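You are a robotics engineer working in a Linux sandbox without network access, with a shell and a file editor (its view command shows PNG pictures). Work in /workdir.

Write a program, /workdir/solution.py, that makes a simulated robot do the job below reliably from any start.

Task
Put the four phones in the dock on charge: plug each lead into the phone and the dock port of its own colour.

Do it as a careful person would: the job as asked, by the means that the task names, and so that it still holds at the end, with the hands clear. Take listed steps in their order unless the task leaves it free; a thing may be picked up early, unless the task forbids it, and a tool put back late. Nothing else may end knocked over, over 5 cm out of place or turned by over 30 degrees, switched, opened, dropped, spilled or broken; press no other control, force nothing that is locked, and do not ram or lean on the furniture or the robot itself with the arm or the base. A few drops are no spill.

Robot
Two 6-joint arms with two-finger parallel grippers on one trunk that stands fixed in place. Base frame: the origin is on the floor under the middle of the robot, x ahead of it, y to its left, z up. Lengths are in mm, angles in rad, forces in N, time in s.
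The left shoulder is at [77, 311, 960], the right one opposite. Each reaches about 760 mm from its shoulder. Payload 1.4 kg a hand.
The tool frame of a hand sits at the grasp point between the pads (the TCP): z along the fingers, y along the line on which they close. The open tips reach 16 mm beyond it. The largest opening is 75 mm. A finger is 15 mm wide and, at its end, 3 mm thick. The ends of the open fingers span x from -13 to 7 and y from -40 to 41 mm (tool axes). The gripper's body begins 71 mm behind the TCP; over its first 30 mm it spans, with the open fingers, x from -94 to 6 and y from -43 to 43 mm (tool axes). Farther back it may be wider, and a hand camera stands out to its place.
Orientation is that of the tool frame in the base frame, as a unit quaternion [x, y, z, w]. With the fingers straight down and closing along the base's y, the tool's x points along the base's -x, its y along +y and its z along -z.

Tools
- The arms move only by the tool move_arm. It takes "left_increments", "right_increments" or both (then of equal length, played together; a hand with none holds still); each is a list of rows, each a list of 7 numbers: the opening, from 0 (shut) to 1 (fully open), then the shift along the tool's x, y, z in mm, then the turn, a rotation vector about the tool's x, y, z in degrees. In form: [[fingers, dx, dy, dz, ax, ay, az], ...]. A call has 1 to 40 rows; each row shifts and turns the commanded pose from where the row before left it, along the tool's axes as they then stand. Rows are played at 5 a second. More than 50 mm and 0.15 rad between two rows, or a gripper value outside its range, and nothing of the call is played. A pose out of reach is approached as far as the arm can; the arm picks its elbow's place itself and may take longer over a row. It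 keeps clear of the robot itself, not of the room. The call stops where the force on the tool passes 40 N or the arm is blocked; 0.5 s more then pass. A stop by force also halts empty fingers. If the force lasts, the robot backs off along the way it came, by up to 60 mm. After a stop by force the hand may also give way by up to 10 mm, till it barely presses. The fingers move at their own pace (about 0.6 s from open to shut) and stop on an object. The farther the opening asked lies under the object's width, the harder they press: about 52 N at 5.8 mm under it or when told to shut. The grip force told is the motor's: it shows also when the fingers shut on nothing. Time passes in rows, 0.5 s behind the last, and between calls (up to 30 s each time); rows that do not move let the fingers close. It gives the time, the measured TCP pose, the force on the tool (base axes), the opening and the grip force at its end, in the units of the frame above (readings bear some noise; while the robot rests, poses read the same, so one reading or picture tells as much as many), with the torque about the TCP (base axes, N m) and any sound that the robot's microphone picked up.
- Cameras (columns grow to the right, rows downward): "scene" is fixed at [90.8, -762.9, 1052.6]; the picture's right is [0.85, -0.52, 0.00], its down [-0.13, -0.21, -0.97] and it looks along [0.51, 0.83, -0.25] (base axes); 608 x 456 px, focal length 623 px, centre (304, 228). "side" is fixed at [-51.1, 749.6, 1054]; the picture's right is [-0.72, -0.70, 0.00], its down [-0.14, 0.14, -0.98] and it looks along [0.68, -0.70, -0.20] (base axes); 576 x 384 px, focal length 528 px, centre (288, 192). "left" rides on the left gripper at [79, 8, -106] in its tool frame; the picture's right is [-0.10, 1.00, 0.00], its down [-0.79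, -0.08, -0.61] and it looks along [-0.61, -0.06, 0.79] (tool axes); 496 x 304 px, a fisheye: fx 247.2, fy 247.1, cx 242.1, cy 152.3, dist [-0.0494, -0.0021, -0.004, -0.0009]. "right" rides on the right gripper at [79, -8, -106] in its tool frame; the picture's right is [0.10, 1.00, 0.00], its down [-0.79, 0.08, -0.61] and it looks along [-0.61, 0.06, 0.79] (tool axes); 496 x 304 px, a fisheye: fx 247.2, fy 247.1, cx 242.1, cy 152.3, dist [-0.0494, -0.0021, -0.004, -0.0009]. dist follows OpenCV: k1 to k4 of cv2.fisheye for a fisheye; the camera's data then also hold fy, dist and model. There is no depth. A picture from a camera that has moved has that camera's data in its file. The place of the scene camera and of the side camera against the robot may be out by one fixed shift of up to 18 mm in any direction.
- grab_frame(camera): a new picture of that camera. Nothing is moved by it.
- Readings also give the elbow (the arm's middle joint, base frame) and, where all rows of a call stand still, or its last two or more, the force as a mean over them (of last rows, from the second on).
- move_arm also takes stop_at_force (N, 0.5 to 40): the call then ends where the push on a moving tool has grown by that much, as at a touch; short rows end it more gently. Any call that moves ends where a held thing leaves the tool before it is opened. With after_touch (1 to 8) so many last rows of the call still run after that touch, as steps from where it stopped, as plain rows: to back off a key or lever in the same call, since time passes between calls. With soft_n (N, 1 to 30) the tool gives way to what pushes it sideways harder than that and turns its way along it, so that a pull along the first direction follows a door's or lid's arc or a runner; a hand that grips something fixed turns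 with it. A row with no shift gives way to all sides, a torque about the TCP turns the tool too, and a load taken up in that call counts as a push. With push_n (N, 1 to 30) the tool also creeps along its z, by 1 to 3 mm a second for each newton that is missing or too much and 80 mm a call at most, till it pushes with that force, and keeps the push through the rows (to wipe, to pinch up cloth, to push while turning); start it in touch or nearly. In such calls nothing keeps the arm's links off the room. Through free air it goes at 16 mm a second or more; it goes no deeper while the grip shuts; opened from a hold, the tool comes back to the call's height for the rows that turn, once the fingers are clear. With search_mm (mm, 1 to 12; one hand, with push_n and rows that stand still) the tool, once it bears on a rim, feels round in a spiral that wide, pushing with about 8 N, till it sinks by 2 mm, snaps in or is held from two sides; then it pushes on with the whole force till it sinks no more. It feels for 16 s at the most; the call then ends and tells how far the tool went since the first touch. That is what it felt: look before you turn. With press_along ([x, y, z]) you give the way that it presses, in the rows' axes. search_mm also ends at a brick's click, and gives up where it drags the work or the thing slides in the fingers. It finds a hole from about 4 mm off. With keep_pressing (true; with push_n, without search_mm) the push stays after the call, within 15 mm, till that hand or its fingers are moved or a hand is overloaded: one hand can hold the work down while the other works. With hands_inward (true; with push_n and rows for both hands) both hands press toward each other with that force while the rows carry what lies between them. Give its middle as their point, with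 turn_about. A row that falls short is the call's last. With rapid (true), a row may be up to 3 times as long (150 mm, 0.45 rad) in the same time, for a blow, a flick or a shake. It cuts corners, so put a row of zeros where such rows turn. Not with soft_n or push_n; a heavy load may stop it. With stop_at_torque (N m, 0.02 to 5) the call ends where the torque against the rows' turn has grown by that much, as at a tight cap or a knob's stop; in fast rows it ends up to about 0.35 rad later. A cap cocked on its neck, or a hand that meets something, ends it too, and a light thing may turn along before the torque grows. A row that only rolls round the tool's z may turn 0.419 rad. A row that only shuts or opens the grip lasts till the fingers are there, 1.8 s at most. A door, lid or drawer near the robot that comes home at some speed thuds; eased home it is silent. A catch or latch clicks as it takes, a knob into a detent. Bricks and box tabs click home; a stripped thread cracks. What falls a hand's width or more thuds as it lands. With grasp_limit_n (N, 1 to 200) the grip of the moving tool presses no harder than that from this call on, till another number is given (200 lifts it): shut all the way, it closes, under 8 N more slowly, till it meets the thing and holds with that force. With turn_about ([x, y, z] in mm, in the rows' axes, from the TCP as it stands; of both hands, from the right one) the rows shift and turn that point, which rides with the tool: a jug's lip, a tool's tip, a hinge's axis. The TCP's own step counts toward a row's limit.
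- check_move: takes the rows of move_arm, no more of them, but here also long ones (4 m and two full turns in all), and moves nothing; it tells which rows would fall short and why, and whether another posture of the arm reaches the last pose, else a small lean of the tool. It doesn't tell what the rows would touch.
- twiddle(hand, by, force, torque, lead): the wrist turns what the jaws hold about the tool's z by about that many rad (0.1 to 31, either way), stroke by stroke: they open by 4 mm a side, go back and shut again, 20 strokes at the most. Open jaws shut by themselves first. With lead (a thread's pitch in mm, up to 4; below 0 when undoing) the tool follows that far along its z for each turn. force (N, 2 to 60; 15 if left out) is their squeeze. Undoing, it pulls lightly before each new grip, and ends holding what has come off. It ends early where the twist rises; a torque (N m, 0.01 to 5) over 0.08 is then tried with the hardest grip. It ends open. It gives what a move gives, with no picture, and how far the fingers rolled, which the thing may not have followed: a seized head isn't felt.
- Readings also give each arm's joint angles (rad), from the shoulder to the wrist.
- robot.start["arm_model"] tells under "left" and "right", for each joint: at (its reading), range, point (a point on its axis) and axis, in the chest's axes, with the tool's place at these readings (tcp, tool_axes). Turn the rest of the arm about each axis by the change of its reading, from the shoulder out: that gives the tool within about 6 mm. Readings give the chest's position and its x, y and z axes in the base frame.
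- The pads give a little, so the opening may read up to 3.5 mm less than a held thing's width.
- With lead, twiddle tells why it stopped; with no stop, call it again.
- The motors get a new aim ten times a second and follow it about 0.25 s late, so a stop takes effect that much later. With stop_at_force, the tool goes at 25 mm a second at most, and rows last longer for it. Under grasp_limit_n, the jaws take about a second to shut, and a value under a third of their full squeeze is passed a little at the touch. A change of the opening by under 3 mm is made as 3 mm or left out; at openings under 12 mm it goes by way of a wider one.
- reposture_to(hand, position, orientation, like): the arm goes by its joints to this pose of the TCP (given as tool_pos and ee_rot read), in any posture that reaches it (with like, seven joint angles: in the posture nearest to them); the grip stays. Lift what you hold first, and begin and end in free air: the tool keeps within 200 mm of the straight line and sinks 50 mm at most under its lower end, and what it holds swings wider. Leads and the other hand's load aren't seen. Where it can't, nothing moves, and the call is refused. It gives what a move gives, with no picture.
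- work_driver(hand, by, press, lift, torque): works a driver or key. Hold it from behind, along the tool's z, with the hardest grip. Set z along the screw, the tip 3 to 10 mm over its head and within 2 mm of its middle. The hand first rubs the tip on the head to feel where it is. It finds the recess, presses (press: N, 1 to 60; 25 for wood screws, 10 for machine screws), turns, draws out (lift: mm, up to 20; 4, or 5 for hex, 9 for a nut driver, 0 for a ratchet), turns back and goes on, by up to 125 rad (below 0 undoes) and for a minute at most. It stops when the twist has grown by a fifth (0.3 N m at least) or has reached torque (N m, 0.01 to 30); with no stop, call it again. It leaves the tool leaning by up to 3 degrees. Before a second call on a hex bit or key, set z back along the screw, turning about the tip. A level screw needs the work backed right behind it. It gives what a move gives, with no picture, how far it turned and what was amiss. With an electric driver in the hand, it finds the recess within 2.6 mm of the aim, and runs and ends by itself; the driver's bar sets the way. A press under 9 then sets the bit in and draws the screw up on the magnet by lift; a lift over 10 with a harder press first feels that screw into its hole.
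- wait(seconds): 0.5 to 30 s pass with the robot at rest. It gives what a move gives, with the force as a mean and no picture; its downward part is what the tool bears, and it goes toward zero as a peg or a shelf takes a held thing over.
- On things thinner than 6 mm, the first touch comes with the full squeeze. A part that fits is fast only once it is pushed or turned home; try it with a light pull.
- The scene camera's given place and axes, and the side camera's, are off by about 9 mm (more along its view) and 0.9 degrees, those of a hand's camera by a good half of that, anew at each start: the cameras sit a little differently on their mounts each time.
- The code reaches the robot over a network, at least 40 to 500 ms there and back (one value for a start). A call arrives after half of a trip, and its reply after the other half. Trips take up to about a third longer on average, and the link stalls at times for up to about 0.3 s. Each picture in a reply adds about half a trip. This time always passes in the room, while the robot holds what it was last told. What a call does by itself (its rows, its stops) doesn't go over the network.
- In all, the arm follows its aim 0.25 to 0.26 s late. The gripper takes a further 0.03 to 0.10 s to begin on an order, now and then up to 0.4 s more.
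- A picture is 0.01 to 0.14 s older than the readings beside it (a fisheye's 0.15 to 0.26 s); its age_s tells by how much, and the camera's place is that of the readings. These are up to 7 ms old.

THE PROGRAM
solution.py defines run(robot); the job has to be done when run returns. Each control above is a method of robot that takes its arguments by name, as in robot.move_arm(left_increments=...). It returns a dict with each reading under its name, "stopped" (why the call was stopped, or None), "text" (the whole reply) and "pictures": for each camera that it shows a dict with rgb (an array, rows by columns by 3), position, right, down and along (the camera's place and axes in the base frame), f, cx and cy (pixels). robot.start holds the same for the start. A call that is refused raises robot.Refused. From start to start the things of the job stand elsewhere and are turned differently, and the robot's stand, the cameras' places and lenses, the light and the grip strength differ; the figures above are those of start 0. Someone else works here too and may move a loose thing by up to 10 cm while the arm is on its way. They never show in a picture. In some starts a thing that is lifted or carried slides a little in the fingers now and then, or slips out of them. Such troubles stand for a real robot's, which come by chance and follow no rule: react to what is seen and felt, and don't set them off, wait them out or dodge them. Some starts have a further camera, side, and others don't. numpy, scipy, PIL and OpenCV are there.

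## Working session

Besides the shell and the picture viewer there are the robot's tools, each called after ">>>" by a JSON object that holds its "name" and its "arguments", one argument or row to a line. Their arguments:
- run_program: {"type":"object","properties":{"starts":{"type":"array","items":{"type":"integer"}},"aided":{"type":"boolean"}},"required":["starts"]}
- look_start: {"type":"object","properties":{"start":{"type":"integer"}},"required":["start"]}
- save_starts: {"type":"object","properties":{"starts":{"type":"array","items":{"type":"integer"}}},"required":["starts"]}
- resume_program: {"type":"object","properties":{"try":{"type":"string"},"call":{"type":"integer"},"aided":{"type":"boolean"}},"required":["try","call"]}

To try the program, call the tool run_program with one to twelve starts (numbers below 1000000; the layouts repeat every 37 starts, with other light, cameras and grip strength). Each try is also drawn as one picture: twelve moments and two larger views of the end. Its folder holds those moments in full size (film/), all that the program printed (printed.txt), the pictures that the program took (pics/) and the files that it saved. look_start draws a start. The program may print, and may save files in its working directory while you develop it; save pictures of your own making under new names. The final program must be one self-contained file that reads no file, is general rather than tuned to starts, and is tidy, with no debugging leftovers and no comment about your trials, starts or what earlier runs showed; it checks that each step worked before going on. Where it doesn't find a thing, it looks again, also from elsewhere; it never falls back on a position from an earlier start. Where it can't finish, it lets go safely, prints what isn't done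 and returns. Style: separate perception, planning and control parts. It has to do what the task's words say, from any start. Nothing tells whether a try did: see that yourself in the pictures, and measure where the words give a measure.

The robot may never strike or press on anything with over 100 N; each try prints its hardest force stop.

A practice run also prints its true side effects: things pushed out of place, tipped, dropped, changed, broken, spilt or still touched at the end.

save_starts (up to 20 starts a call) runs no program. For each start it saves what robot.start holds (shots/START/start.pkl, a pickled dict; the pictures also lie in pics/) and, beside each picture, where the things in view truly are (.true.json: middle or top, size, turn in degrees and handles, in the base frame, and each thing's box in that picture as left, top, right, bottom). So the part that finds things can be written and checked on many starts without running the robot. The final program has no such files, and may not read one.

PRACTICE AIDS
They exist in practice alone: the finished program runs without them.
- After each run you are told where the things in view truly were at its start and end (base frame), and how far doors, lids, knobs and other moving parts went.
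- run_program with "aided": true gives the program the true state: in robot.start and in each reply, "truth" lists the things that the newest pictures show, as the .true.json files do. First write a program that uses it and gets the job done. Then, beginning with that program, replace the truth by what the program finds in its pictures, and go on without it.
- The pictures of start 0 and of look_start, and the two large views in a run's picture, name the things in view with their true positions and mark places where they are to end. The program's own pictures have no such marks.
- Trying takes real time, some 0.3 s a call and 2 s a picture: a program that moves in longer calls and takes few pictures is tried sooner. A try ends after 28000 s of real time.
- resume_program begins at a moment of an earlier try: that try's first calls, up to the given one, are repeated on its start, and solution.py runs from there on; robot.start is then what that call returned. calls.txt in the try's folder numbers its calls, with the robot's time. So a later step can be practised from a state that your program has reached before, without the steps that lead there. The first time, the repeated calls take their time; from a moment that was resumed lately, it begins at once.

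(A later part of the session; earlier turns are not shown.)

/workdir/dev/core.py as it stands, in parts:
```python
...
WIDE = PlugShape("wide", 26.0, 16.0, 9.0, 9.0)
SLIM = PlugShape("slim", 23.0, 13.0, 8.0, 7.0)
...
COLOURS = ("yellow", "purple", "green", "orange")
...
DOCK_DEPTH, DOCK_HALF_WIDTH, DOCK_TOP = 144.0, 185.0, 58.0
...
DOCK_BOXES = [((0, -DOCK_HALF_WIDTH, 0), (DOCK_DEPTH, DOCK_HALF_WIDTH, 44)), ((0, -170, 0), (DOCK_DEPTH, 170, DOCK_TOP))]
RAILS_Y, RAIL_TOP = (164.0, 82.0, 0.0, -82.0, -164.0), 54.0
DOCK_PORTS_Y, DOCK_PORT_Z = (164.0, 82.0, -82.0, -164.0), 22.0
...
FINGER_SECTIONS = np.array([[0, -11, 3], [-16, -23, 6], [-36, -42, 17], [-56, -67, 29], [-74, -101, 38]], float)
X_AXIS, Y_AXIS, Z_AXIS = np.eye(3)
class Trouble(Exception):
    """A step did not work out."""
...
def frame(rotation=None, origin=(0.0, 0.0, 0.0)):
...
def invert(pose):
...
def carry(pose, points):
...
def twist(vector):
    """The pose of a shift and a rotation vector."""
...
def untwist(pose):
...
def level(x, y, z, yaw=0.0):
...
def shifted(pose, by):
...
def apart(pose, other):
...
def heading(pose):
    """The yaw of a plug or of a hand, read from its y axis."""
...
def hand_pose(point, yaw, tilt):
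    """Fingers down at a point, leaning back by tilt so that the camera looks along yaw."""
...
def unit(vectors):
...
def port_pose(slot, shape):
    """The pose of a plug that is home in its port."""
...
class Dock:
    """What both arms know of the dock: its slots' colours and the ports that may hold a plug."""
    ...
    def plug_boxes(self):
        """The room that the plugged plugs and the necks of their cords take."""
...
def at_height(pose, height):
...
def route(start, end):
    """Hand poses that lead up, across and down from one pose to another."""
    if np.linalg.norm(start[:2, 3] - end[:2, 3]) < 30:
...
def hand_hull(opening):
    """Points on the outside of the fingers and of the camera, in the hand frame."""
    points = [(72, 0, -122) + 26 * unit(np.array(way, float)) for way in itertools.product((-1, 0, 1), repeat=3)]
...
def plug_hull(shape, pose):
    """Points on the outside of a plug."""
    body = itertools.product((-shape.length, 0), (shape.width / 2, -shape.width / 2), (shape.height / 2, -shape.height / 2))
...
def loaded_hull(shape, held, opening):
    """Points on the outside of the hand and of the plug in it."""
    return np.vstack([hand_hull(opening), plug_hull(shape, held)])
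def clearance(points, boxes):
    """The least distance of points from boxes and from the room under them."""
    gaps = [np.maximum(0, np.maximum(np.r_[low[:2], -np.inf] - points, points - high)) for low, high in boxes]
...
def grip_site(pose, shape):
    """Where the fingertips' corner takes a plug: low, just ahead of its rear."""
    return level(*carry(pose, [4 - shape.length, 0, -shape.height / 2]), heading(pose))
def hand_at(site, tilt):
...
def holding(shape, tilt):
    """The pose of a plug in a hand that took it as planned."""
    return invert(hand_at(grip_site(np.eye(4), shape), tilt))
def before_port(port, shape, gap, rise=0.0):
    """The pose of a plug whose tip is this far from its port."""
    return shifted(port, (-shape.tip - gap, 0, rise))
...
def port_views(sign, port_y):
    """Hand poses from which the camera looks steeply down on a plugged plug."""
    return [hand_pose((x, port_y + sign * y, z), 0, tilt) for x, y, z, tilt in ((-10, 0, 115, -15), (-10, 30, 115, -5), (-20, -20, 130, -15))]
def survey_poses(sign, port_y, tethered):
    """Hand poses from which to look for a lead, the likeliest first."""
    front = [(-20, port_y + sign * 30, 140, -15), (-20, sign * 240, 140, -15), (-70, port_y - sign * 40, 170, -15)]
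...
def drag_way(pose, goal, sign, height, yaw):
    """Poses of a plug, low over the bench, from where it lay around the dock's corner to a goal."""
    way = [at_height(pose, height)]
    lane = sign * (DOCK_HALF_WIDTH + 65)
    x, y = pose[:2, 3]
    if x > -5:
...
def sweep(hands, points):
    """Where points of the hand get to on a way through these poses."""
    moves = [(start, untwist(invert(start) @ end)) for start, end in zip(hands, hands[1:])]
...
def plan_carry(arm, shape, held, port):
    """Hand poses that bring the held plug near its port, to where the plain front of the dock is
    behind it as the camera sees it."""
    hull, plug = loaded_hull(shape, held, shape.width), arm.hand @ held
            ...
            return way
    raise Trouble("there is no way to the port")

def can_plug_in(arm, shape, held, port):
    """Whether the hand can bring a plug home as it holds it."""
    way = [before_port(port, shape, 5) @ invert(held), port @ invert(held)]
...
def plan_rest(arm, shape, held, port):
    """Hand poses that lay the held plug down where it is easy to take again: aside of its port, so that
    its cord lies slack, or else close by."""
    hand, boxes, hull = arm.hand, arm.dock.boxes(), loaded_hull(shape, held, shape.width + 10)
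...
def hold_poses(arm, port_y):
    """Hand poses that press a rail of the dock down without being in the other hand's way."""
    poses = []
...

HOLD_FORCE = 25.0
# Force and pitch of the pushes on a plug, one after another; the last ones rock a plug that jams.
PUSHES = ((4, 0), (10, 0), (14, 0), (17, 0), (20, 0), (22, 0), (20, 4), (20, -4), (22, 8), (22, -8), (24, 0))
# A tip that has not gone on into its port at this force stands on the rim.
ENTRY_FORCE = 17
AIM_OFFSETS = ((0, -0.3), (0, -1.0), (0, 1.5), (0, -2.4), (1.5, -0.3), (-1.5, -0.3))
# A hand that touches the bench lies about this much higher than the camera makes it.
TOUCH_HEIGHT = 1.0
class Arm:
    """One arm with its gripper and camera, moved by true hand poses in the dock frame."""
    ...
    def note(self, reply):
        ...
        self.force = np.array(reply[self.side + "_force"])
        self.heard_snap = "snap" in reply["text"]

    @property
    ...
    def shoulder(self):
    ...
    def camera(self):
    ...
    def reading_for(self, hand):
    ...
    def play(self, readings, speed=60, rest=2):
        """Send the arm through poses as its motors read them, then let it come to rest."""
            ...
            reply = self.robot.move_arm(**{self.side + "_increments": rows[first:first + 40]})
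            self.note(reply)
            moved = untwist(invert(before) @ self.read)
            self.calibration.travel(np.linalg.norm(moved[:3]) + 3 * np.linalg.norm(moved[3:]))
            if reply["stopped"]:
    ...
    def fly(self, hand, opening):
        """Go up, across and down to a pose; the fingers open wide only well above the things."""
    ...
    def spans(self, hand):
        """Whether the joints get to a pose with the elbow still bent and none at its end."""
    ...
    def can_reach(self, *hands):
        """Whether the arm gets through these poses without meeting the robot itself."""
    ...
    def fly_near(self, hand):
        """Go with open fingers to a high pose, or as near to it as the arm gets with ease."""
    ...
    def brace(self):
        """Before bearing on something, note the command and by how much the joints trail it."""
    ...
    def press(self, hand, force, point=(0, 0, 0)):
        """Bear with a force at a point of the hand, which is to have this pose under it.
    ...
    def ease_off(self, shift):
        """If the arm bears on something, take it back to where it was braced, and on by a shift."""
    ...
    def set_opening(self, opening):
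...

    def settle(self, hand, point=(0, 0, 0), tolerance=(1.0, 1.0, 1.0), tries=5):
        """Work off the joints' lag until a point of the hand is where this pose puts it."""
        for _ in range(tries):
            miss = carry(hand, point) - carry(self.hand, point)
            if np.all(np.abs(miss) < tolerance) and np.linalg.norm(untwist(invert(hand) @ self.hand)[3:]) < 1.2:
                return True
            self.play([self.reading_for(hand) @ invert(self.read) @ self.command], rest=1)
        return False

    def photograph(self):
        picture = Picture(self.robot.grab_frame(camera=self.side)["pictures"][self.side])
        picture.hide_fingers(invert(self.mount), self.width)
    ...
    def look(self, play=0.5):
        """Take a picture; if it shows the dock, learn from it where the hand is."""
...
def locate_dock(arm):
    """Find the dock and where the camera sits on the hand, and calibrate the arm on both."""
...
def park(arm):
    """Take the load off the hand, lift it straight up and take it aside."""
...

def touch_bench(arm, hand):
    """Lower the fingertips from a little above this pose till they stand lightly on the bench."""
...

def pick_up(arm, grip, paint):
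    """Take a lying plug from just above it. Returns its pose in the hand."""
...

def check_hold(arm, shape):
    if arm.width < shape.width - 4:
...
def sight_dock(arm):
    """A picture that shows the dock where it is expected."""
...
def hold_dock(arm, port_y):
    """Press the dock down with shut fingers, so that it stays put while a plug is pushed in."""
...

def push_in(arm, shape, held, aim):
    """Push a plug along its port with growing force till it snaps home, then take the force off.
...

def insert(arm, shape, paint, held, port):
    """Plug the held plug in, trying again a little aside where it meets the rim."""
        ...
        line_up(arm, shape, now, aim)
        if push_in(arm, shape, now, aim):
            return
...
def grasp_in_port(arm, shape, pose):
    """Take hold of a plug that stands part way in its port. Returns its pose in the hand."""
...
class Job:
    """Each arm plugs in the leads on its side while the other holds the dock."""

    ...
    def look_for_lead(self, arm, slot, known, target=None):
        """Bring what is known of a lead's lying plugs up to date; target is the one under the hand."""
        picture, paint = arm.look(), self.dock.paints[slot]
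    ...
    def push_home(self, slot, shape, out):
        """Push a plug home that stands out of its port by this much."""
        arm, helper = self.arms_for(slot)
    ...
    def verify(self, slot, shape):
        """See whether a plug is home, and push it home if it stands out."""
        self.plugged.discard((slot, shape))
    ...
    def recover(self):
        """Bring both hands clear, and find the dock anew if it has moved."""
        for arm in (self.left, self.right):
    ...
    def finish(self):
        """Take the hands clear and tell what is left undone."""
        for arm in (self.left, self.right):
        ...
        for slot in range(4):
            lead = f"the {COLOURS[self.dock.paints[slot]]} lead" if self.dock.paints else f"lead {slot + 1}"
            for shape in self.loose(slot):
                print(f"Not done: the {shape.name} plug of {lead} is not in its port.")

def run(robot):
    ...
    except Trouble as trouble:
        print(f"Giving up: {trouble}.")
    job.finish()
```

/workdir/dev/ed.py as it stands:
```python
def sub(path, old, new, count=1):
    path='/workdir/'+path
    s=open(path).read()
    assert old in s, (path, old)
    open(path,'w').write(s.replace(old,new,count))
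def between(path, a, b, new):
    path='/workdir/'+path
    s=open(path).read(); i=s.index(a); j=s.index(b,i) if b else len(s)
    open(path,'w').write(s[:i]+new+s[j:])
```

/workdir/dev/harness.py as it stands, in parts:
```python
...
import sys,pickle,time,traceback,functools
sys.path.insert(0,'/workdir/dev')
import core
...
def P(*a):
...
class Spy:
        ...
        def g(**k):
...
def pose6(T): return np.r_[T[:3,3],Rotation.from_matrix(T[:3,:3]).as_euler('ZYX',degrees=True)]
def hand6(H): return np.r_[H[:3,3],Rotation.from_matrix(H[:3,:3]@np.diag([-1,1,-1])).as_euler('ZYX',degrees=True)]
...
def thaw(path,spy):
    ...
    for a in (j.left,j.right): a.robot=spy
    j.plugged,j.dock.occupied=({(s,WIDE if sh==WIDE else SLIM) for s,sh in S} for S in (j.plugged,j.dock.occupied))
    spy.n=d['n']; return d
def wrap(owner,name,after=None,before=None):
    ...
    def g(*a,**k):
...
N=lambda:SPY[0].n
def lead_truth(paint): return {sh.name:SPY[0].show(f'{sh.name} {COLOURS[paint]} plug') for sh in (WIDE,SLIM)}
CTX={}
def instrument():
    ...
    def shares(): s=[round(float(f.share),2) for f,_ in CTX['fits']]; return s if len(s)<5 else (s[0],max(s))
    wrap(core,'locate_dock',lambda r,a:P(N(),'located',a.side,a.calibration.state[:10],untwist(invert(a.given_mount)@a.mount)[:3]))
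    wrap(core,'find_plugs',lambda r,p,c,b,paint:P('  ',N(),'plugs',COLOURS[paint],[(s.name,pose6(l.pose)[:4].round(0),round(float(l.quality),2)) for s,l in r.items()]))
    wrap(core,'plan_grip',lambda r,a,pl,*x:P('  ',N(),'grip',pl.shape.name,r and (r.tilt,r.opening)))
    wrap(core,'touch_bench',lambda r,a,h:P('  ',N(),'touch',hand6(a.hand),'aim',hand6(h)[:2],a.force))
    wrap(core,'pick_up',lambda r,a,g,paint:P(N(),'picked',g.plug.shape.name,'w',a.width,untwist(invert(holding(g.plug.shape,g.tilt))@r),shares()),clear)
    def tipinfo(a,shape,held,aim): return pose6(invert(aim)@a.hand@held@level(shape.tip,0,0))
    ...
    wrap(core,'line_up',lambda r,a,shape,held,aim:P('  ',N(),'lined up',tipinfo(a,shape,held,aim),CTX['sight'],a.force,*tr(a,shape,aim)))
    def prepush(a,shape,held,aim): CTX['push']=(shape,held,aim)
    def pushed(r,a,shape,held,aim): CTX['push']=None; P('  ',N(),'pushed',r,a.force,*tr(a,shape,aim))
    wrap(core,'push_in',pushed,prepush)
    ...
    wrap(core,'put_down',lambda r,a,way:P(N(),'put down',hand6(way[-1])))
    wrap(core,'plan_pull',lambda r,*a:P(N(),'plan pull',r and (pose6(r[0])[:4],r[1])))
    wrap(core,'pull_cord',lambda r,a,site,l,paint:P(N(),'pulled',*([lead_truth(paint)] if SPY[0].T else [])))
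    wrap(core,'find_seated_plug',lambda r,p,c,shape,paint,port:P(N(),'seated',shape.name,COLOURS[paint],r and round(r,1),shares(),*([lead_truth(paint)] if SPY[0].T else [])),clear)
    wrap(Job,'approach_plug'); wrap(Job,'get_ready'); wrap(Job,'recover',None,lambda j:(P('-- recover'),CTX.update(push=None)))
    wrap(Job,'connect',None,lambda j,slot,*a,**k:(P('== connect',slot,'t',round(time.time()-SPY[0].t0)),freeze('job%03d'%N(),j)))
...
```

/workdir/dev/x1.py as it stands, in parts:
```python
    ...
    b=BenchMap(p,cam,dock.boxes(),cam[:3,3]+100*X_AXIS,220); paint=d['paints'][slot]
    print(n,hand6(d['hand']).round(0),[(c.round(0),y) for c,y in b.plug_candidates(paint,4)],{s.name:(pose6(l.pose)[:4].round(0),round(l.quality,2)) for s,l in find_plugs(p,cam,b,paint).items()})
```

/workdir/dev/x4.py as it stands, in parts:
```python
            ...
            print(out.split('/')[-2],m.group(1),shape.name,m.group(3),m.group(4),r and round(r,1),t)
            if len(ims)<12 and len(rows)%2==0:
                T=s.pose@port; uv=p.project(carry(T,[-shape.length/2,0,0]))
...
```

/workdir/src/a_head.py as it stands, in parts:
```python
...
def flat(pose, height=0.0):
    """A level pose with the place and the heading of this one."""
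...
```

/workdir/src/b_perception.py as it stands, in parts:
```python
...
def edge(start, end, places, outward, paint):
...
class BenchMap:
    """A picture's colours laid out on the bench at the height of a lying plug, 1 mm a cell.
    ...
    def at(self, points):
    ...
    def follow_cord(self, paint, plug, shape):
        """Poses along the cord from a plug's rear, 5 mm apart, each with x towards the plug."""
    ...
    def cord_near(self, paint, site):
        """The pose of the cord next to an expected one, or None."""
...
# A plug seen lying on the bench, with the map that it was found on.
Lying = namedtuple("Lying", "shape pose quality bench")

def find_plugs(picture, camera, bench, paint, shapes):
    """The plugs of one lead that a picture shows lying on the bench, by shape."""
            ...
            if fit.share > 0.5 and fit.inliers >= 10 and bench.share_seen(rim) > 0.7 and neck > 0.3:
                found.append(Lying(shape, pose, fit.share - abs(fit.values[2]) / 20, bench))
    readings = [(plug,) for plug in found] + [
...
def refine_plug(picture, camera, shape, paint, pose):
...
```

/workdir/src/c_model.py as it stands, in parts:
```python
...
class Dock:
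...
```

```bash
cd /workdir; cat > src/d_planning.py <<'EOF'
# ======================================================================================
# Planning
# ======================================================================================

TRAVEL_HEIGHT = 105.0
HOVER_HEIGHT = 28.0
SLIDE_HEIGHT = 12.0
DRAG_HEIGHTS = (22.0, 42.0, 72.0)
CORD_WIDTH, CORD_OPENING = 4.0, 16.0
# The fingers must lean back far enough to clear the dock's front when the plug is home.
GRIP_TILTS = {WIDE: (30, 26, 23), SLIM: (30, 24, 18, 12)}
# Other leans fit into tighter places, but serve only to shift the plug.
SHIFT_TILTS, SHIFT_ROLLS = (18, 30, 6, -8), (0, 9, -9, 17, -17)
# Plugs are not laid farther out than this, to keep them from the bench's edge.
FRONT_LIMIT = -58.0

# A way to take hold of a lying plug, or of its cord: the hand's pose on the bench and its opening.
# Where the plug is only to be shifted, way holds the hand poses that do it.
Grip = namedtuple("Grip", "plug hand opening way on_cord", defaults=(None, False))


def route(start, end):
    """Hand poses that lead up, across and down from one pose to another."""
    if np.linalg.norm(start[:2, 3] - end[:2, 3]) < 30:
        return [end]
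    return [at_height(pose, TRAVEL_HEIGHT) for pose in (start, end) if pose[2, 3] < TRAVEL_HEIGHT - 5] + [end]


@functools.lru_cache(maxsize=None)
def hand_hull(opening):
    """Points on the outside of the fingers and of the camera, in the hand frame."""
    points = [(72, 0, -122) + 26 * unit(np.array(way, float)) for way in itertools.product((-1, 0, 1), repeat=3)]
    for depth in np.arange(0, 75, 3.0):
        far, thick = (np.interp(depth, -FINGER_SECTIONS[:, 0], FINGER_SECTIONS[:, k]) for k in (1, 2))
        points += [(share * far, side * (opening / 2 + out * thick), -depth) for side in (1, -1)
                   for share, out in ((0, 0), (0, 0.5), (0, 1), (0.25, 1), (0.5, 1), (0.75, 0.5), (1, 0), (0.5, 0))]
    return np.array(points)


def plug_hull(shape, pose):
    """Points on the outside of a plug."""
    body = itertools.product((-shape.length, 0), (shape.width / 2, -shape.width / 2), (shape.height / 2, -shape.height / 2))
    tip = itertools.product((shape.tip,), (shape.width / 3, -shape.width / 3), (2, -2))
    return carry(pose, [*body, *tip])


def loaded_hull(shape, held, opening):
    """Points on the outside of the hand and of the plug in it."""
    return np.vstack([hand_hull(opening), plug_hull(shape, held)])


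def sweep(hands, points):
    """Where points of the hand get to on a way through these poses."""
    moves = [(start, untwist(invert(start) @ end)) for start, end in zip(hands, hands[1:])]
    return np.vstack([carry(start @ twist(share * move), points) for start, move in moves for share in np.linspace(0, 1, 20)])


def clearance(points, boxes):
    """The least distance of points from boxes and from the room under them."""
    gaps = [np.maximum(0, np.maximum(np.r_[low[:2], -np.inf] - points, points - high)) for low, high in boxes]
    return min((np.linalg.norm(gap, axis=-1).min() for gap in gaps), default=np.inf)


def is_crowded(bench, paint, site, width, opening):
    """Whether other cord lies where the fingers come down and close on a thing of this width."""
    zone = np.array([[x, side * y, 0] for x in range(-3, 13, 2) for y in np.arange(width / 2, opening / 2 + 4) for side in (1, -1)])
    shown = bench.at(carry(site, zone))
    shown[np.abs(zone[:, 1]) < width / 2 + 5, paint] = 0
    return (shown * (shown > 0.2)).sum(axis=1).mean() > 0.03


def grip_site(pose, shape):
    """Where the fingertips' corner takes a plug: low, just ahead of its rear."""
    return flat(pose @ level(4 - shape.length, 0, 0), pose[2, 3] - shape.height / 2)


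def holding(shape, tilt):
    """The pose of a plug in a hand that took it as planned."""
    return invert(hand_at(grip_site(np.eye(4), shape), tilt))


def before_port(port, shape, gap):
    """The pose of a plug whose tip is this far from its port."""
    return shifted(port, (-shape.tip - gap, 0, 0))


def plan_room(arms):
    """How far the dock has to go back for the hands to fit between it and the robot; arms are given by slot."""
    fitting = {}
    for distance in (0, 10, 20, 30):
        hands = [(arm, before_port(port_pose(slot, WIDE), WIDE, gap - distance) @ invert(holding(WIDE, GRIP_TILTS[WIDE][0])))
                 for slot, arm in enumerate(arms) for gap in (5, 16)]
        fitting[distance] = sum(arm.can_reach(*route(arm.hand, hand)) for arm, hand in hands)
        if fitting[distance] == len(hands):
            break
    return max(fitting, key=fitting.get)


def plan_grip(arm, plug, port, fussy):
    """A grip on a lying plug that serves to plug it into its port, or None."""
    site = flat(grip_site(plug.pose, plug.shape))
    openings = [opening for opening in (plug.shape.width + 14, plug.shape.width + 9)
                if not (fussy and is_crowded(plug.bench, plug.paint, site, plug.shape.width, opening))]
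    for tilt in GRIP_TILTS[plug.shape]:
        hand, onward = hand_at(site, tilt), before_port(port, plug.shape, 10) @ invert(holding(plug.shape, tilt))
        fitting = [opening for opening in openings if clearance(carry(hand, hand_hull(opening)), arm.dock.boxes()) > 2.5]
        if fitting and arm.can_reach(*route(arm.hand, hand), *route(hand, onward)):
            return Grip(plug, hand, fitting[0], None)
    return None


def tight_hands(arm, plug, sites, width, opening, fussy):
    """A few hand poses on the bench, at these sites, that keep clear of the dock; the roomy and plain ones first."""
    hull, options = hand_hull(opening), []
    for index, site in enumerate(sites):
        if fussy and is_crowded(plug.bench, plug.paint, site, width, opening):
            continue
        for tilt, roll in itertools.product(SHIFT_TILTS, SHIFT_ROLLS):
            hand = hand_at(site, tilt, roll)
            hand = shifted(hand, -carry(hand, hull)[:, 2].min() * Z_AXIS)
            room = clearance(carry(hand, hull), arm.dock.boxes())
            if room > 2.5:
                options.append((index / len(sites) + abs(roll) / 9 - min(room, 6.5) / 2, hand))
    hands = (hand for _, hand in sorted(options, key=lambda option: option[0]) if arm.spans(shifted(hand, 10 * X_AXIS)))
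    return itertools.islice((hand for hand in itertools.islice(hands, 25) if arm.can_reach(*route(arm.hand, hand))), 3)


def way_to_spot(arm, shape, hand, end, spot, hull, heights):
    """Hand poses that lead low to an end pose, or None unless the plug is then easy to take again at its spot."""
    again, boxes = spot @ invert(holding(shape, GRIP_TILTS[shape][1])), arm.dock.boxes()
    if spot[0, 3] < FRONT_LIMIT or clearance(carry(again, hand_hull(shape.width + 14)), boxes) < 9 \
            or not arm.spans(shifted(again, 25 * X_AXIS)):
        return None
    margin = min(2, clearance(carry(hand, hull), boxes) - 0.5)
    for height, turns in itertools.product(heights, ([], [shifted(hand, min(0, end[0, 3] - hand[0, 3]) * X_AXIS)])):
        way = [at_height(pose, end[2, 3] + height) for pose in (hand, *turns, end)] + [end]
        if clearance(sweep([hand] + way, hull), boxes) > margin:
            return way if arm.can_reach(*way, shifted(again, -8 * X_AXIS)) else None
    return None


def free_steps(plug, others, fussy):
    """Shifts along the bench, the shortest first, that take a plug onto no other plug and, if fussy, onto no other lead."""
    zone = carry(plug.pose, [[x, y, 0] for x in range(-30, 10, 3) for y in range(-18, 19, 3)])
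    for step in sorted(itertools.product(range(-195, 31, 15), range(-90, 91, 15), [0]), key=np.linalg.norm)[1:]:
        if all(apart(shifted(plug.pose, step), other.pose) > 33 for other in others) \
                and not (fussy and np.delete(plug.bench.at(zone + step), plug.paint, axis=1).sum(axis=1).mean() > 0.02):
            yield np.array(step, float)


def plan_shift(arm, plug, others, fussy):
    """A grip on a plug's body, from either end, and a way to a spot where it is easier to take; or None."""
    shape, opening = plug.shape, plug.shape.width + 9
    lying = flat(plug.pose, shape.height / 2)
    sites = [flat(lying @ level(x, 0, 0, turn)) for x, turn in ((4 - shape.length, 0), (-12, 0), (-4, 180), (12 - shape.length, 180))]
    for hand in tight_hands(arm, plug, sites, shape.width, opening, fussy):
        held = invert(hand) @ lying
        for step, limit in itertools.product(free_steps(plug, others, fussy), (55, 25)):
            spot = level(*lying[:3, 3] + step, np.clip(heading(lying), -limit, limit))
            way = way_to_spot(arm, shape, hand, spot @ invert(held), spot, loaded_hull(shape, held, opening), [SLIDE_HEIGHT])
            if way:
                return Grip(plug, hand, opening, way)
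    return None


def plan_pull(arm, plug, others, fussy):
    """A pinch on a plug's cord and a way that draws the plug to where it is easier to take; or None."""
    lying = flat(plug.pose, plug.shape.height / 2)
    sites = plug.bench.follow_cord(plug.paint, plug.pose, plug.shape)[2::2]
    for hand in tight_hands(arm, plug, sites, CORD_WIDTH, CORD_OPENING, fussy):
        for step in free_steps(plug, others, fussy):
            if unit(step) @ flat(hand)[:3, 0] < -0.65 and unit(step) @ lying[:3, 0] < -0.65:
                end = shifted(hand, step + 20 * unit(step))
                way = way_to_spot(arm, plug.shape, hand, end, shifted(lying, step), hand_hull(CORD_OPENING), [SLIDE_HEIGHT])
                if way:
                    return Grip(plug, hand, CORD_OPENING, way, on_cord=True)
    return None


def plan_rest(arm, shape, held, port):
    """Hand poses that lay the held plug down where it is easy to take again: aside of its port, so that
    its cord lies slack, or else close by."""
    hand, hull = arm.hand, loaded_hull(shape, held, shape.width + 10)
    steps = sorted(itertools.product((0, -15, -30), arm.sign * np.arange(-45, 241, 15)), key=np.linalg.norm)
    spots = [shifted(at_height(hand @ held, shape.height / 2), (x, y, 0)) for x, y in steps]
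    if hand[0, 3] < 20 and abs(hand[1, 3]) < DOCK_HALF_WIDTH + 60:
        spots[:0] = [level(x, port[1, 3] + arm.sign * y, shape.height / 2, arm.sign * np.sign(y) * yaw)
                     for y in (90, 120, 150, -90) for x in (-50, -38) for yaw in (55, 70)]
    ways = (way_to_spot(arm, shape, hand, at_height(spot @ invert(held), 0), spot, hull,
                        (max(hand[2, 3], SLIDE_HEIGHT), DRAG_HEIGHTS[-1])) for spot in spots)
    return next(filter(None, ways), [at_height(hand, 0)])


def port_views(sign, port_y):
    """Hand poses from which the camera looks steeply down on a plugged plug."""
    return [hand_pose((x, port_y + sign * y, z), 0, tilt) for x, y, z, tilt in ((-10, 0, 115, -15), (-10, 30, 115, -5), (-20, -20, 130, -15))]


def survey_poses(sign, port_y, tethered):
    """Hand poses from which to look for a lead, the likeliest first."""
    front = [(-20, port_y + sign * 30, 140, -15), (-20, sign * 240, 140, -15), (-70, port_y - sign * 40, 170, -15)]
    side = [(35, sign * 280, 150, 0), (110, sign * 235, 150, 10), (110, sign * 340, 150, 10), (0, sign * 400, 170, -10),
            (190, sign * 190, 150, 20), (190, sign * 300, 170, 20), (110, sign * 440, 170, 10)]
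    return [hand_pose((x, y, z), 0, tilt) for x, y, z, tilt in (front + side if tethered else side[:3] + front[:2] + side[3:])]


def drag_way(pose, goal, sign, height, yaw, swing):
    """Poses of a plug, low over the bench, from where it lay around the dock's corner to a goal.

    Swinging wide of the corner keeps the lead's other plug clear of it.
    """
    way = [at_height(pose, height)]
    lane = sign * (DOCK_HALF_WIDTH + 65)
    x, y = pose[:2, 3]
    if x > -5:
        way += [level(min(x, max(x - 30, DOCK_DEPTH + 40)), sign * max(sign * y, sign * lane), height, yaw),
                level(goal[0, 3] - swing, lane, height, yaw / 2), level(goal[0, 3] - swing, goal[1, 3], height)]
    return way + [at_height(goal, height), goal]


def plan_carry(arm, shape, held, port):
    """Hand poses that bring the held plug near its port, to where the plain front of the dock is
    behind it as the camera sees it."""
    hull, plug = loaded_hull(shape, held, shape.width), arm.hand @ held
    asides = [(0, side * 41, 0) for side in (arm.sign, -arm.sign)] if shape is WIDE else [(0, 0, -18)]
    yaws, swings = (np.clip(heading(plug), -30, 30), 0), (30, 15, 0) if plug[0, 3] > -5 else (0,)
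    for aside, height, gap, yaw, swing in itertools.product(asides + [(0, 0, 55)], DRAG_HEIGHTS, (14, 9, 5), yaws, swings):
        stop = shifted(before_port(port, shape, gap), aside)
        way = [pose @ invert(held) for pose in drag_way(plug, stop, arm.sign, height, yaw, swing)]
        onward = way + [before_port(port, shape, 5) @ invert(held)]
        if clearance(sweep(onward, hull), arm.dock.boxes()) > 2 and clearance(sweep(way, hull), arm.dock.plug_boxes(cord=45)) > 7 \
                and arm.can_reach(*onward):
            return way
    raise Trouble("there is no way to the port")


def can_plug_in(arm, shape, held, port):
    """Whether the hand can bring a plug home as it holds it."""
    way = [before_port(port, shape, 5) @ invert(held), port @ invert(held)]
    return clearance(carry(way[1], hand_hull(shape.width)), DOCK_BOXES) > 0 and arm.can_reach(*way)


def hold_poses(arm, port_y):
    """Hand poses that press a rail of the dock down without being in the other hand's way."""
    poses = []
    for y in sorted((y for y in RAILS_Y if arm.sign * (y - port_y) > 120), key=lambda y: abs(abs(y - port_y) - 170)):
        towards = np.array([70, y]) - arm.shoulder[:2]
        yaw = np.degrees(np.arctan2(towards[1], towards[0]))
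        poses += [hand_pose((x, y, RAIL_TOP), turn, tilt) for x, turn, tilt in ((70, 0, 10), (70, yaw, 22), (50, yaw, 35))]
    return poses


EOF
cat > /tmp/e2.py <<'EOF'
import sys; sys.path.insert(0,'/workdir/dev')
from ed import *
sub('src/d_planning.py','return Grip(plug, hand, fitting[0], None)','return Grip(plug, hand, fitting[0])')
sub('src/b_perception.py','Lying = namedtuple("Lying", "shape pose quality bench")','Lying = namedtuple("Lying", "shape paint pose quality bench")')
sub('src/b_perception.py','Lying(shape, pose, fit.share','Lying(shape, paint, pose, fit.share')
E='src/e_control.py'
between(E,'HOLD_FORCE = 25.0','# A tip that has not','''HOLD_FORCE = 23.0
# Force and pitch of the pushes on a plug, one after another; the last ones rock a plug that jams.
STRAIGHT_PUSHES = ((6, 0), (10, 0), (13, 0), (15, 0), (17, 0), (19, 0), (21, 0))
ROCKING_PUSHES = ((20, 4), (20, -4), (22, 8), (22, -8), (23, 0))
''')
sub(E,'AIM_OFFSETS = ((0, -0.3), (0, -1.0), (0, 1.5), (0, -2.4), (1.5, -0.3), (-1.5, -0.3))','AIM_OFFSETS = ((0, -0.3), (0, -1.5), (0, 1.2), (1.5, -0.3), (-1.5, -0.3))')
sub(E,'''        self.heard_snap = "snap" in reply["text"]
''','')
sub(E,'''            self.note(reply)
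            moved =''','''            self.note(reply)
            self.dock.hear(reply)
            moved =''')
between(E,'    def settle(self','    def photograph','''    def settle(self, hand, point=(0, 0, 0), tolerance=(1.0, 1.0, 1.0), tries=5):
        """Work off the joints' lag until a point of the hand is where this pose puts it, or meets something."""
        free = self.force
        for _ in range(tries):
            miss = carry(hand, point) - carry(self.hand, point)
            there = np.all(np.abs(miss) < tolerance) and np.linalg.norm(untwist(invert(hand) @ self.hand)[3:]) < 1.2
            if there or np.linalg.norm(self.force - free) > 14:
                return
            self.play([self.reading_for(hand) @ invert(self.read) @ self.command], rest=1)

''')
sub(E,'''def touch_bench(arm, hand):''','''def push_dock_back(arm, distance):
    """Slide the dock away from the robot by the middle of its front."""
    touching = hand_pose((-12, 0, 25), 0, 30)
    before = shifted(touching, -8 * X_AXIS)
    if arm.can_reach(*route(arm.hand, before)):
        arm.fly(at_height(before, 75), 0)
        sight_dock(arm)
        arm.move(before, speed=60)
        arm.move(shifted(touching, (distance + 4) * X_AXIS), speed=30)
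        arm.move(shifted(before, (distance - 8) * X_AXIS), speed=60)
    park(arm)


def touch_bench(arm, hand):''')
between(E,'def pick_up(','def check_hold','''def pick_up(arm, grip):
    """Take a lying plug from just above it. Returns its pose in the hand."""
    shape, paint, pose = grip.plug.shape, grip.plug.paint, grip.plug.pose
    stance = invert(flat(pose)) @ grip.hand
    hand = flat(pose) @ level(-2.5, 0, 0) @ stance
    for tries_left in (2, 1, 0):
        touch_bench(arm, hand)
        picture = arm.look()
        pose = at_height(pose, arm.hand[2, 3] - hand[2, 3] - TOUCH_HEIGHT + shape.height / 2)
        refined = refine_plug(picture, arm.camera, shape, paint, pose)
        if refined is not None:
            pose = refined
        elif paint_shown(picture, arm.camera, shape, paint, pose) < 0.5:
            raise Trouble("the plug is not between the fingers")
        hand = flat(pose) @ stance
        miss = (arm.hand[:3, 3] - hand[:3, 3]) @ flat(pose)[:3, :3]
        if (abs(miss[0]) < 2 and abs(miss[1]) < 3) or not tries_left:
            break
        arm.move(shifted(arm.hand, 6 * Z_AXIS), speed=60)
    # The closing pads turn the plug in line with them and draw it to their middle.
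    bench = flat(arm.hand, arm.hand[2, 3] - hand[2, 3] - TOUCH_HEIGHT) @ invert(flat(stance))
    held = invert(arm.hand) @ bench @ level(-miss[0], 0, shape.height / 2)
    close_on(arm, shape, held, play=6.0 if grip.way else 1.8)
    return held


def close_on(arm, shape, held, play=1.8):
    """Shut the fingers on a plug; open them again unless they feel its width."""
    opening = arm.opening
    arm.set_opening(0)
    width = arm.width
    if abs(width - (shape.width - 1.2)) > play:
        arm.set_opening(opening)
        raise Trouble(f"the grip closed to {width:.1f} mm on the {shape.name} plug")
    arm.load = plug_hull(shape, held)


def pinch_cord(arm, grip):
    """Take the cord of a lying plug from just above it."""
    site = flat(grip.hand)
    found = BenchMap(arm.look(), arm.camera, arm.dock.boxes(), site[:3, 3], 50).cord_near(grip.plug.paint, site)
    if found is None:
        raise Trouble("the cord is not where it was")
    hand = found @ invert(site) @ grip.hand
    if clearance(carry(hand, hand_hull(grip.opening)), arm.dock.boxes()) < 1:
        raise Trouble("the cord lies too near the dock")
    touch_bench(arm, hand)
    arm.set_opening(0)


def put_down(arm, way):
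    """Set down what the fingers hold at the end of a way, and lift them clear of it."""
    try:
        arm.move(*way[:-1], shifted(way[-1], SLIDE_HEIGHT * Z_AXIS))
        touch_bench(arm, way[-1])
    finally:
        arm.set_opening(arm.width + 10)
        arm.move(shifted(arm.hand, HOVER_HEIGHT * Z_AXIS))


''')
between(E,'def push_in(','def insert(','''def push_in(arm, shape, held, aim, pushes):
    """Creep along a port till the plug's tip meets something, push with growing force till it
    snaps home, then take the force off. Returns whether the tip went into the port."""
    tip, snaps = carry(held, shape.tip * X_AXIS), arm.dock.snaps

    def depth():
        return carry(invert(aim) @ arm.hand, tip)[0]

    def hand_for(goal, pitch=0):
        return aim @ twist([0, 0, 0, 0, pitch, 0]) @ level(goal - shape.tip, 0, 0) @ invert(held)

    for goal in depth() + np.arange(1.5, 7, 1.5):
        arm.brace()
        depths = [depth()]
        arm.settle(hand_for(goal), tip, (0.6, 0.4, 0.4), tries=2)
        if depth() < goal - 1 or depth() > 3:
            break
    calibration, entered, down = copy.deepcopy(arm.calibration), depth() > 4, 0.0
    with contextlib.suppress(Trouble):
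        for force, pitch in pushes:
            arm.press(hand_for(max(depths[-1], 0) + 1.5, pitch), np.array([force, 0, -down]), tip)
            if arm.dock.snaps > snaps:
                break
            arm.look(1.5)
            if arm.sighting:
                depths.append(depth())
                entered |= depths[-1] > min(max(depths[1], 0) + 1.2, 4.5)
                if force >= ENTRY_FORCE and not entered:
                    break
            # A hand that bears upwards would tip the plug and jam it.
            down += 0.6 * max(0.0, -arm.force[2] - 1.5)
    if arm.dock.snaps > snaps:
        entered, depths[1:] = True, [shape.tip]
    arm.calibration = calibration
    # The joints' friction leaves the fingers a little high when the load comes off.
    arm.ease_off((depths[-1] - depths[0] if entered else -2, 0, -1))
    return entered


''')
sub(E,'if push_in(arm, shape, now, aim):','if push_in(arm, shape, now, aim, STRAIGHT_PUSHES + ROCKING_PUSHES):')
EOF
python /tmp/e2.py
cat > src/f_job.py <<'EOF'
# ======================================================================================
# The job
# ======================================================================================

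# The inner leads go first, so that no plug is carried past the plugs of another lead.
SLOT_ORDER = (1, 0, 2, 3)
ROUNDS, TRIES_A_ROUND = 3, 10
# How far a plug may seem to stand out; more is allowed once it has been pressed home, as phones have some play.
HOME_TOLERANCE, LATCHED_TOLERANCE = 1.5, 3.2


class Job:
    """Each arm plugs in the leads on its side while the other holds the dock."""

    def __init__(self, robot):
        self.dock = Dock()
        self.left, self.right = Arm(robot, "left", self.dock), Arm(robot, "right", self.dock)
        self.left.partner, self.right.partner = self.right, self.left
        self.plugged = set()

    def arms_for(self, slot):
        return (self.left, self.right) if DOCK_PORTS_Y[slot] > 0 else (self.right, self.left)

    def loose(self, slot):
        return [shape for shape in (WIDE, SLIM) if (slot, shape) not in self.plugged]

    def find_dock(self):
        for arm in (self.left, self.right):
            locate_dock(arm)
            park(arm)

    def get_ready(self):
        self.right.fly_near(hand_pose((330, -400, 230), 0, 10))
        self.find_dock()
        distance = plan_room([self.arms_for(slot)[0] for slot in range(4)])
        if distance:
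            with self.attempt():
                push_dock_back(self.left, distance)
                self.find_dock()

    def look_for_lead(self, arm, slot, known, target=None):
        """Bring what is known of a lead's lying plugs up to date; target is the one under the hand."""
        picture, paint = arm.look(), self.dock.paints[slot]
        middle, radius = (target.pose[:3, 3], 110) if target else (arm.camera[:3, 3] + 100 * X_AXIS, 220)
        bench = BenchMap(picture, arm.camera, self.dock.boxes(), middle, radius)
        seen = find_plugs(picture, arm.camera, bench, paint, self.loose(slot))
        for shape, plug in list(known.items()):
            if any(apart(plug.pose, other.pose) < 12 for other in seen.values()):
                del known[shape]
            elif plug is target and paint_shown(picture, arm.camera, shape, paint, plug.pose) < 0.5:
                del known[shape]
            elif plug is target:
                seen.pop(shape, None)
        known.update(seen)

    @staticmethod
    def grips(arm, slot, known, fussy):
        """The ways to go on with a lead's lying plugs, the best first; None for those that don't work.

        The plug next to the dock should go ahead: the other then trails without making a loop.
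        """
        plugs = sorted(known.values(), key=lambda plug: abs(plug.pose[1, 3]))
        for plug, uncrowded in itertools.product(plugs, (True, False) if fussy else (False,)):
            others = [other for other in plugs if other is not plug]
            yield plan_grip(arm, plug, port_pose(slot, plug.shape), uncrowded)
            yield plan_shift(arm, plug, others, uncrowded)
            yield plan_pull(arm, plug, others, uncrowded)

    def approach_lead(self, arm, slot, fussy, passed_over):
        """Find a lead's loose plugs and hover over the best grip after so many passed over. Returns it, or None."""
        known, poses = {}, survey_poses(arm.sign, DOCK_PORTS_Y[slot], len(self.loose(slot)) == 1)
        for pose in poses:
            arm.fly_near(pose)
            self.look_for_lead(arm, slot, known)
            for _ in range(5):
                if len(known) < len(self.loose(slot)) and pose is not poses[-1]:
                    break
                grip = next(itertools.islice(filter(None, self.grips(arm, slot, known, fussy)), passed_over, None), None)
                if grip is None:
                    return None
                hover = shifted(grip.hand, HOVER_HEIGHT * Z_AXIS)
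                move = untwist(invert(arm.hand) @ hover)
                if np.linalg.norm(move[:3]) < 12 and np.linalg.norm(move[3:]) < 15 and arm.opening < grip.opening + 1:
                    return grip
                arm.fly(hover, grip.opening)
                if grip.on_cord:
                    return grip
                self.look_for_lead(arm, slot, known, grip.plug)
        return None

    def let_go_in_port(self, slot, shape):
        arm, helper = self.arms_for(slot)
        self.dock.occupied.add((slot, shape))
        arm.set_opening(shape.width + 8)
        park(helper)
        arm.move(shifted(arm.hand, HOVER_HEIGHT * Z_AXIS), speed=60)

    def plug_in(self, slot, shape, held):
        arm, helper = self.arms_for(slot)
        port, snaps = port_pose(slot, shape), self.dock.snaps
        try:
            arm.move(*plan_carry(arm, shape, held, port))
            check_hold(arm, shape)
            hold_dock(helper, port[1, 3])
            insert(arm, shape, self.dock.paints[slot], held, port)
        except Trouble:
            if arm.width > 2:
                put_down(arm, plan_rest(arm, shape, held, port))
            raise
        if self.dock.snaps > snaps:
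            self.dock.latched.add((slot, shape))
        self.let_go_in_port(slot, shape)

    def push_home(self, slot, shape, out):
        """Push a plug home that stands out of its port by this much."""
        arm, helper = self.arms_for(slot)
        port = port_pose(slot, shape)
        hold_dock(helper, port[1, 3])
        try:
            push_in(arm, shape, grasp_in_port(arm, shape, shifted(port, -out * X_AXIS)), port, STRAIGHT_PUSHES)
            self.dock.latched.add((slot, shape))
        finally:
            self.let_go_in_port(slot, shape)

    def stand_out(self, slot, shape):
        """Look how far a plug stands out of its port: 0 if it is home, None if it is not seen in the port."""
        arm, port = self.arms_for(slot)[0], port_pose(slot, shape)
        tolerance, views = (LATCHED_TOLERANCE, 1) if (slot, shape) in self.dock.latched else (HOME_TOLERANCE, 2)
        outs = []
        for pose in port_views(arm.sign, port[1, 3]):
            arm.fly_near(pose)
            picture = sight_dock(arm)
            out = find_seated_plug(picture, invert(arm.sighting.pose), shape, self.dock.paints[slot], port)
            outs += [] if out is None else [out]
            if sum(out < tolerance for out in outs) >= views:
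                return 0
        return max(np.median(outs), tolerance) if outs else None

    def verify(self, slot, shape):
        """See whether a plug is home, and push it home if it stands out."""
        out = self.stand_out(slot, shape)
        self.plugged.discard((slot, shape))
        if out:
            self.push_home(slot, shape, out)
            out = self.stand_out(slot, shape)
        if out is None:
            self.dock.occupied.discard((slot, shape))
        elif out == 0:
            self.plugged.add((slot, shape))

    def recover(self):
        """Bring both hands clear, and find the dock anew if it has moved."""
        for arm in (self.left, self.right):
            park(arm)
        self.left.fly_near(hand_pose((-30, 100, 150), 0, 5))
        dock = self.left.calibration.dock
        self.left.look(2.0)
        sighted = self.left.sighting is not None
        park(self.left)
        if not sighted or apart(dock, self.left.calibration.dock) > 5:
            self.find_dock()

    @contextlib.contextmanager
    def attempt(self):
        """Tell of a step that goes wrong, and get ready to go on."""
        try:
            yield
        except Trouble as trouble:
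            print(f"Setback: {trouble}.")
            self.recover()

    def advance(self, slot, fussy, passed_over):
        """Plug in one end of a lead, or shift it so that this can be done. Returns whether there was a way to."""
        arm = self.arms_for(slot)[0]
        for shape in self.loose(slot):
            if (slot, shape) in self.dock.occupied:
                self.verify(slot, shape)
                return True
        grip = self.approach_lead(arm, slot, fussy, passed_over)
        if grip is None:
            return False
        held = pinch_cord(arm, grip) if grip.on_cord else pick_up(arm, grip)
        if grip.way:
            put_down(arm, grip.way)
        else:
            self.plug_in(slot, grip.plug.shape, held)
            self.verify(slot, grip.plug.shape)
        return True

    def connect(self, slot):
        """Plug in both ends of a lead, as far as that can be done now; a grip that fails twice is passed over."""
        park(self.arms_for(slot)[1])
        tries = setbacks = 0
        for _ in range(TRIES_A_ROUND):
            loose = len(self.loose(slot))
            if not loose:
                return
            setbacks += 1
            with self.attempt():
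                if not self.advance(slot, tries < 2, (setbacks - 1) // 2):
                    return
                setbacks = 0
            tries = tries + 1 if len(self.loose(slot)) == loose else 0

    def work(self):
        self.get_ready()
        for _ in range(ROUNDS):
            for slot in SLOT_ORDER:
                if self.loose(slot):
                    self.connect(slot)
            for slot, shape in sorted(self.plugged):
                with self.attempt():
                    park(self.arms_for(slot)[1])
                    self.verify(slot, shape)
            if len(self.plugged) == 8:
                return

    def finish(self):
        """Take the hands clear and tell what is left undone."""
        for arm in (self.left, self.right):
            with contextlib.suppress(Trouble):
                park(arm)
        for slot in range(4):
            lead = f"the {COLOURS[self.dock.paints[slot]]} lead" if self.dock.paints else f"lead {slot + 1}"
            for shape in self.loose(slot):
                print(f"Not done: the {shape.name} plug of {lead} is not in its port.")


def run(robot):
    job = Job(robot)
    try:
        job.work()
    except (Trouble, robot.Refused) as trouble:
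        print(f"Giving up: {trouble}.")
    job.finish()
EOF
cat > /tmp/e3.py <<'EOF'
import sys; sys.path.insert(0,'/workdir/dev')
from ed import *
H='dev/harness.py'
sub(H,"lambda r,p,c,b,paint:P('  ',N(),'plugs'","lambda r,p,c,b,paint,sh:P('  ',N(),'plugs'")
sub(H,"""    wrap(core,'plan_grip',lambda r,a,pl,*x:P('  ',N(),'grip',pl.shape.name,r and (r.tilt,r.opening)))
""","""    for nm in ('grip','shift','pull'):
        wrap(core,'plan_'+nm,lambda r,a,pl,o,f,nm=nm:P('  ',N(),'plan',nm,pl.shape.name,'fussy' if f else '',*([None] if r is None else [hand6(r.hand).round(0),r.opening]+([hand6(r.way[-1]).round(0)] if r.way else []))) if (r is None or r.way) else P('  ',N(),'grip',hand6(r.hand).round(0),r.opening))
    wrap(core,'plan_room',lambda r,*a:P(N(),'room',r))
    wrap(core,'push_dock_back',lambda r,a,d:P(N(),'pushed dock',*([SPY[0].T['charging dock']['centre']] if SPY[0].T else [])))
""")
sub(H,"lambda r,a,g,paint:P(N(),'picked',g.plug.shape.name,'w',a.width,untwist(invert(holding(g.plug.shape,g.tilt))@r),shares()),clear)","lambda r,a,g:P(N(),'picked',g.plug.shape.name,'w',a.width,untwist(invert(flat(g.plug.pose,g.plug.shape.height/2))@g.hand@r)[[0,2,4]],shares()),clear)")
sub(H,"def prepush(a,shape,held,aim):","def prepush(a,shape,held,aim,pu):")
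sub(H,"def pushed(r,a,shape,held,aim):","def pushed(r,a,shape,held,aim,pu):")
sub(H,"""    wrap(core,'plan_pull',lambda r,*a:P(N(),'plan pull',r and (pose6(r[0])[:4],r[1])))
    wrap(core,'pull_cord',lambda r,a,site,l,paint:P(N(),'pulled',*([lead_truth(paint)] if SPY[0].T else [])))
""","""    wrap(core,'pinch_cord',lambda r,a,g:P(N(),'pinched',a.width))
    def settled(r,a,*x,**k):
        if CTX.get('push'):
            shape,held,aim=CTX['push']; P('      ',N(),'tip~',tipinfo(a,shape,held,aim)[:3],'F',a.force)
    wrap(Arm,'settle',settled)
""")
sub(H,"wrap(Job,'approach_plug')","wrap(Job,'approach_lead')")
sub(H,"j.plugged,j.dock.occupied=({(s,WIDE if sh==WIDE else SLIM) for s,sh in S} for S in (j.plugged,j.dock.occupied))","j.plugged,j.dock.occupied,j.dock.latched=({(s,WIDE if sh==WIDE else SLIM) for s,sh in S} for S in (j.plugged,j.dock.occupied,j.dock.latched))")
sub('dev/x1.py','find_plugs(p,cam,b,paint)','find_plugs(p,cam,b,paint,(WIDE,SLIM))')
sub('dev/log.sh','"look \\|touch\\|  tip \\| grip "','"look \\|touch\\| tip \\| tip~ \\|[0-9] grip \\|  check "')
EOF
python /tmp/e3.py; bash dev/build.sh; cd dev; python -m pyflakes core.py; grep -n "masked" core.py; cat log.sh; python x4.py 023 020 | tail -30
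```

```text
283:def find_edges(picture, pose, outline, reach, masked, on_bench):
317:    if masked:
322:def fit_outline(picture, outline, place, spread, start=None, reaches=(3, 2, 1.5), masked=True):
333:        found, across, good, seen = find_edges(picture, pose, edges, reach, masked, callable(outline))
366:                        start, masked=False) for picture in pictures]
#!/bin/bash
# log.sh RUN [from to]: the short log
grep -v "look \|touch\| tip \| tip~ \|[0-9] grip \|  check " /workdir/runs/$1/out.txt | sed 's/array//g; s/  */ /g; s/np.float64//g' | awk -v a=${2:-0} -v b=${3:-99999} '{n=$1+0; if(n>0)c=n; if(c>=a&&c<=b)print}' | cut -c1-${W:-170}
020_start5 883 slim yellow None None [-34.0, 163.0, 10.0]
020_start5 886 slim yellow None None [-34.0, 163.0, 10.0]
020_start5 889 slim yellow None None [-34.0, 163.0, 10.0]
023_start1 494 wide green -2.0 -1.9 [-13.0, -83.0, 22.0]
023_start17 405 wide orange None None [-41.0, -156.0, 4.0]
023_start17 507 slim purple 2.6 -0.0 [-16.0, 41.0, 51.0]
023_start17 510 slim purple 2.5 2.2 [-16.0, 41.0, 51.0]
023_start17 513 slim purple 2.6 2.3 [-16.0, 41.0, 51.0]
023_start17 576 wide orange 5.7 None [-36.0, -149.0, 4.0]
023_start17 579 wide orange None None [-36.0, -149.0, 4.0]
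023_start17 582 wide orange None None [-36.0, -149.0, 4.0]
023_start17 726 wide orange 5.9 None [-36.0, -149.0, 4.0]
023_start17 729 wide orange None None [-36.0, -149.0, 4.0]
023_start17 732 wide orange None None [-36.0, -149.0, 4.0]
023_start17 818 slim orange -1.6 0.3 [-16.0, -121.0, 51.0]
023_start17 821 wide orange None None [-37.0, -149.0, 4.0]
023_start17 824 wide orange None None [-37.0, -149.0, 4.0]
023_start17 827 wide orange 0.5 None [-37.0, -149.0, 4.0]
023_start29 490 slim orange -2.2 None [-14.0, -124.0, 51.0]
023_start29 675 slim orange -2.2 None [-14.0, -124.0, 51.0]
023_start3 679 slim yellow 1.9 None [-16.0, 121.0, 50.0]
023_start3 682 wide yellow None None [-15.0, 46.0, 9.0]
023_start3 685 wide yellow None None [-15.0, 46.0, 9.0]
023_start3 688 wide yellow None None [-15.0, 46.0, 9.0]
023_start32 646 slim yellow -2.1 -1.3 [-14.0, 124.0, 51.0]
023_start32 649 wide yellow -1.1 -1.6 [-14.0, 164.0, 22.0]
023_start5 276 slim yellow -2.5 -2.1 [-12.0, 125.0, 51.0]
023_start5 332 wide yellow -1.2 -1.4 [-15.0, 163.0, 23.0]
slim 129 none 2 [-2.1  -0.9  -0.38 -0.09  0.28  0.77  1.03]
wide 122 none 9 [-1.89 -0.87 -0.28  0.16  0.41  0.95  1.37]
python3.13: No module named pyflakes
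```

```bash
cd /workdir/dev; python x4.py 023 020 | grep "None \[-1[2-5]" | head -20; sed -i 's/if len(ims)<12 and len(rows)%2==0:/if len(ims)<18 and seated:/' x4.py; python x4.py 023 020 >/dev/null
```

```text
020_start1 487 wide yellow 0.8 None [-13.0, 163.0, 22.0]
020_start1 493 wide purple 0.4 None [-13.0, 82.0, 22.0]
020_start1 504 wide orange None None [-14.0, -164.0, 22.0]
020_start1 545 wide yellow 0.7 None [-13.0, 163.0, 22.0]
020_start1 551 wide purple None None [-13.0, 82.0, 22.0]
020_start1 565 wide orange None None [-14.0, -164.0, 22.0]
020_start1 612 wide yellow 0.7 None [-13.0, 163.0, 22.0]
020_start1 629 wide orange None None [-14.0, -164.0, 22.0]
020_start10 483 wide yellow 1.3 None [-15.0, 162.0, 22.0]
023_start29 490 slim orange -2.2 None [-14.0, -124.0, 51.0]
023_start29 675 slim orange -2.2 None [-14.0, -124.0, 51.0]
023_start3 682 wide yellow None None [-15.0, 46.0, 9.0]
023_start3 685 wide yellow None None [-15.0, 46.0, 9.0]
023_start3 688 wide yellow None None [-15.0, 46.0, 9.0]
```

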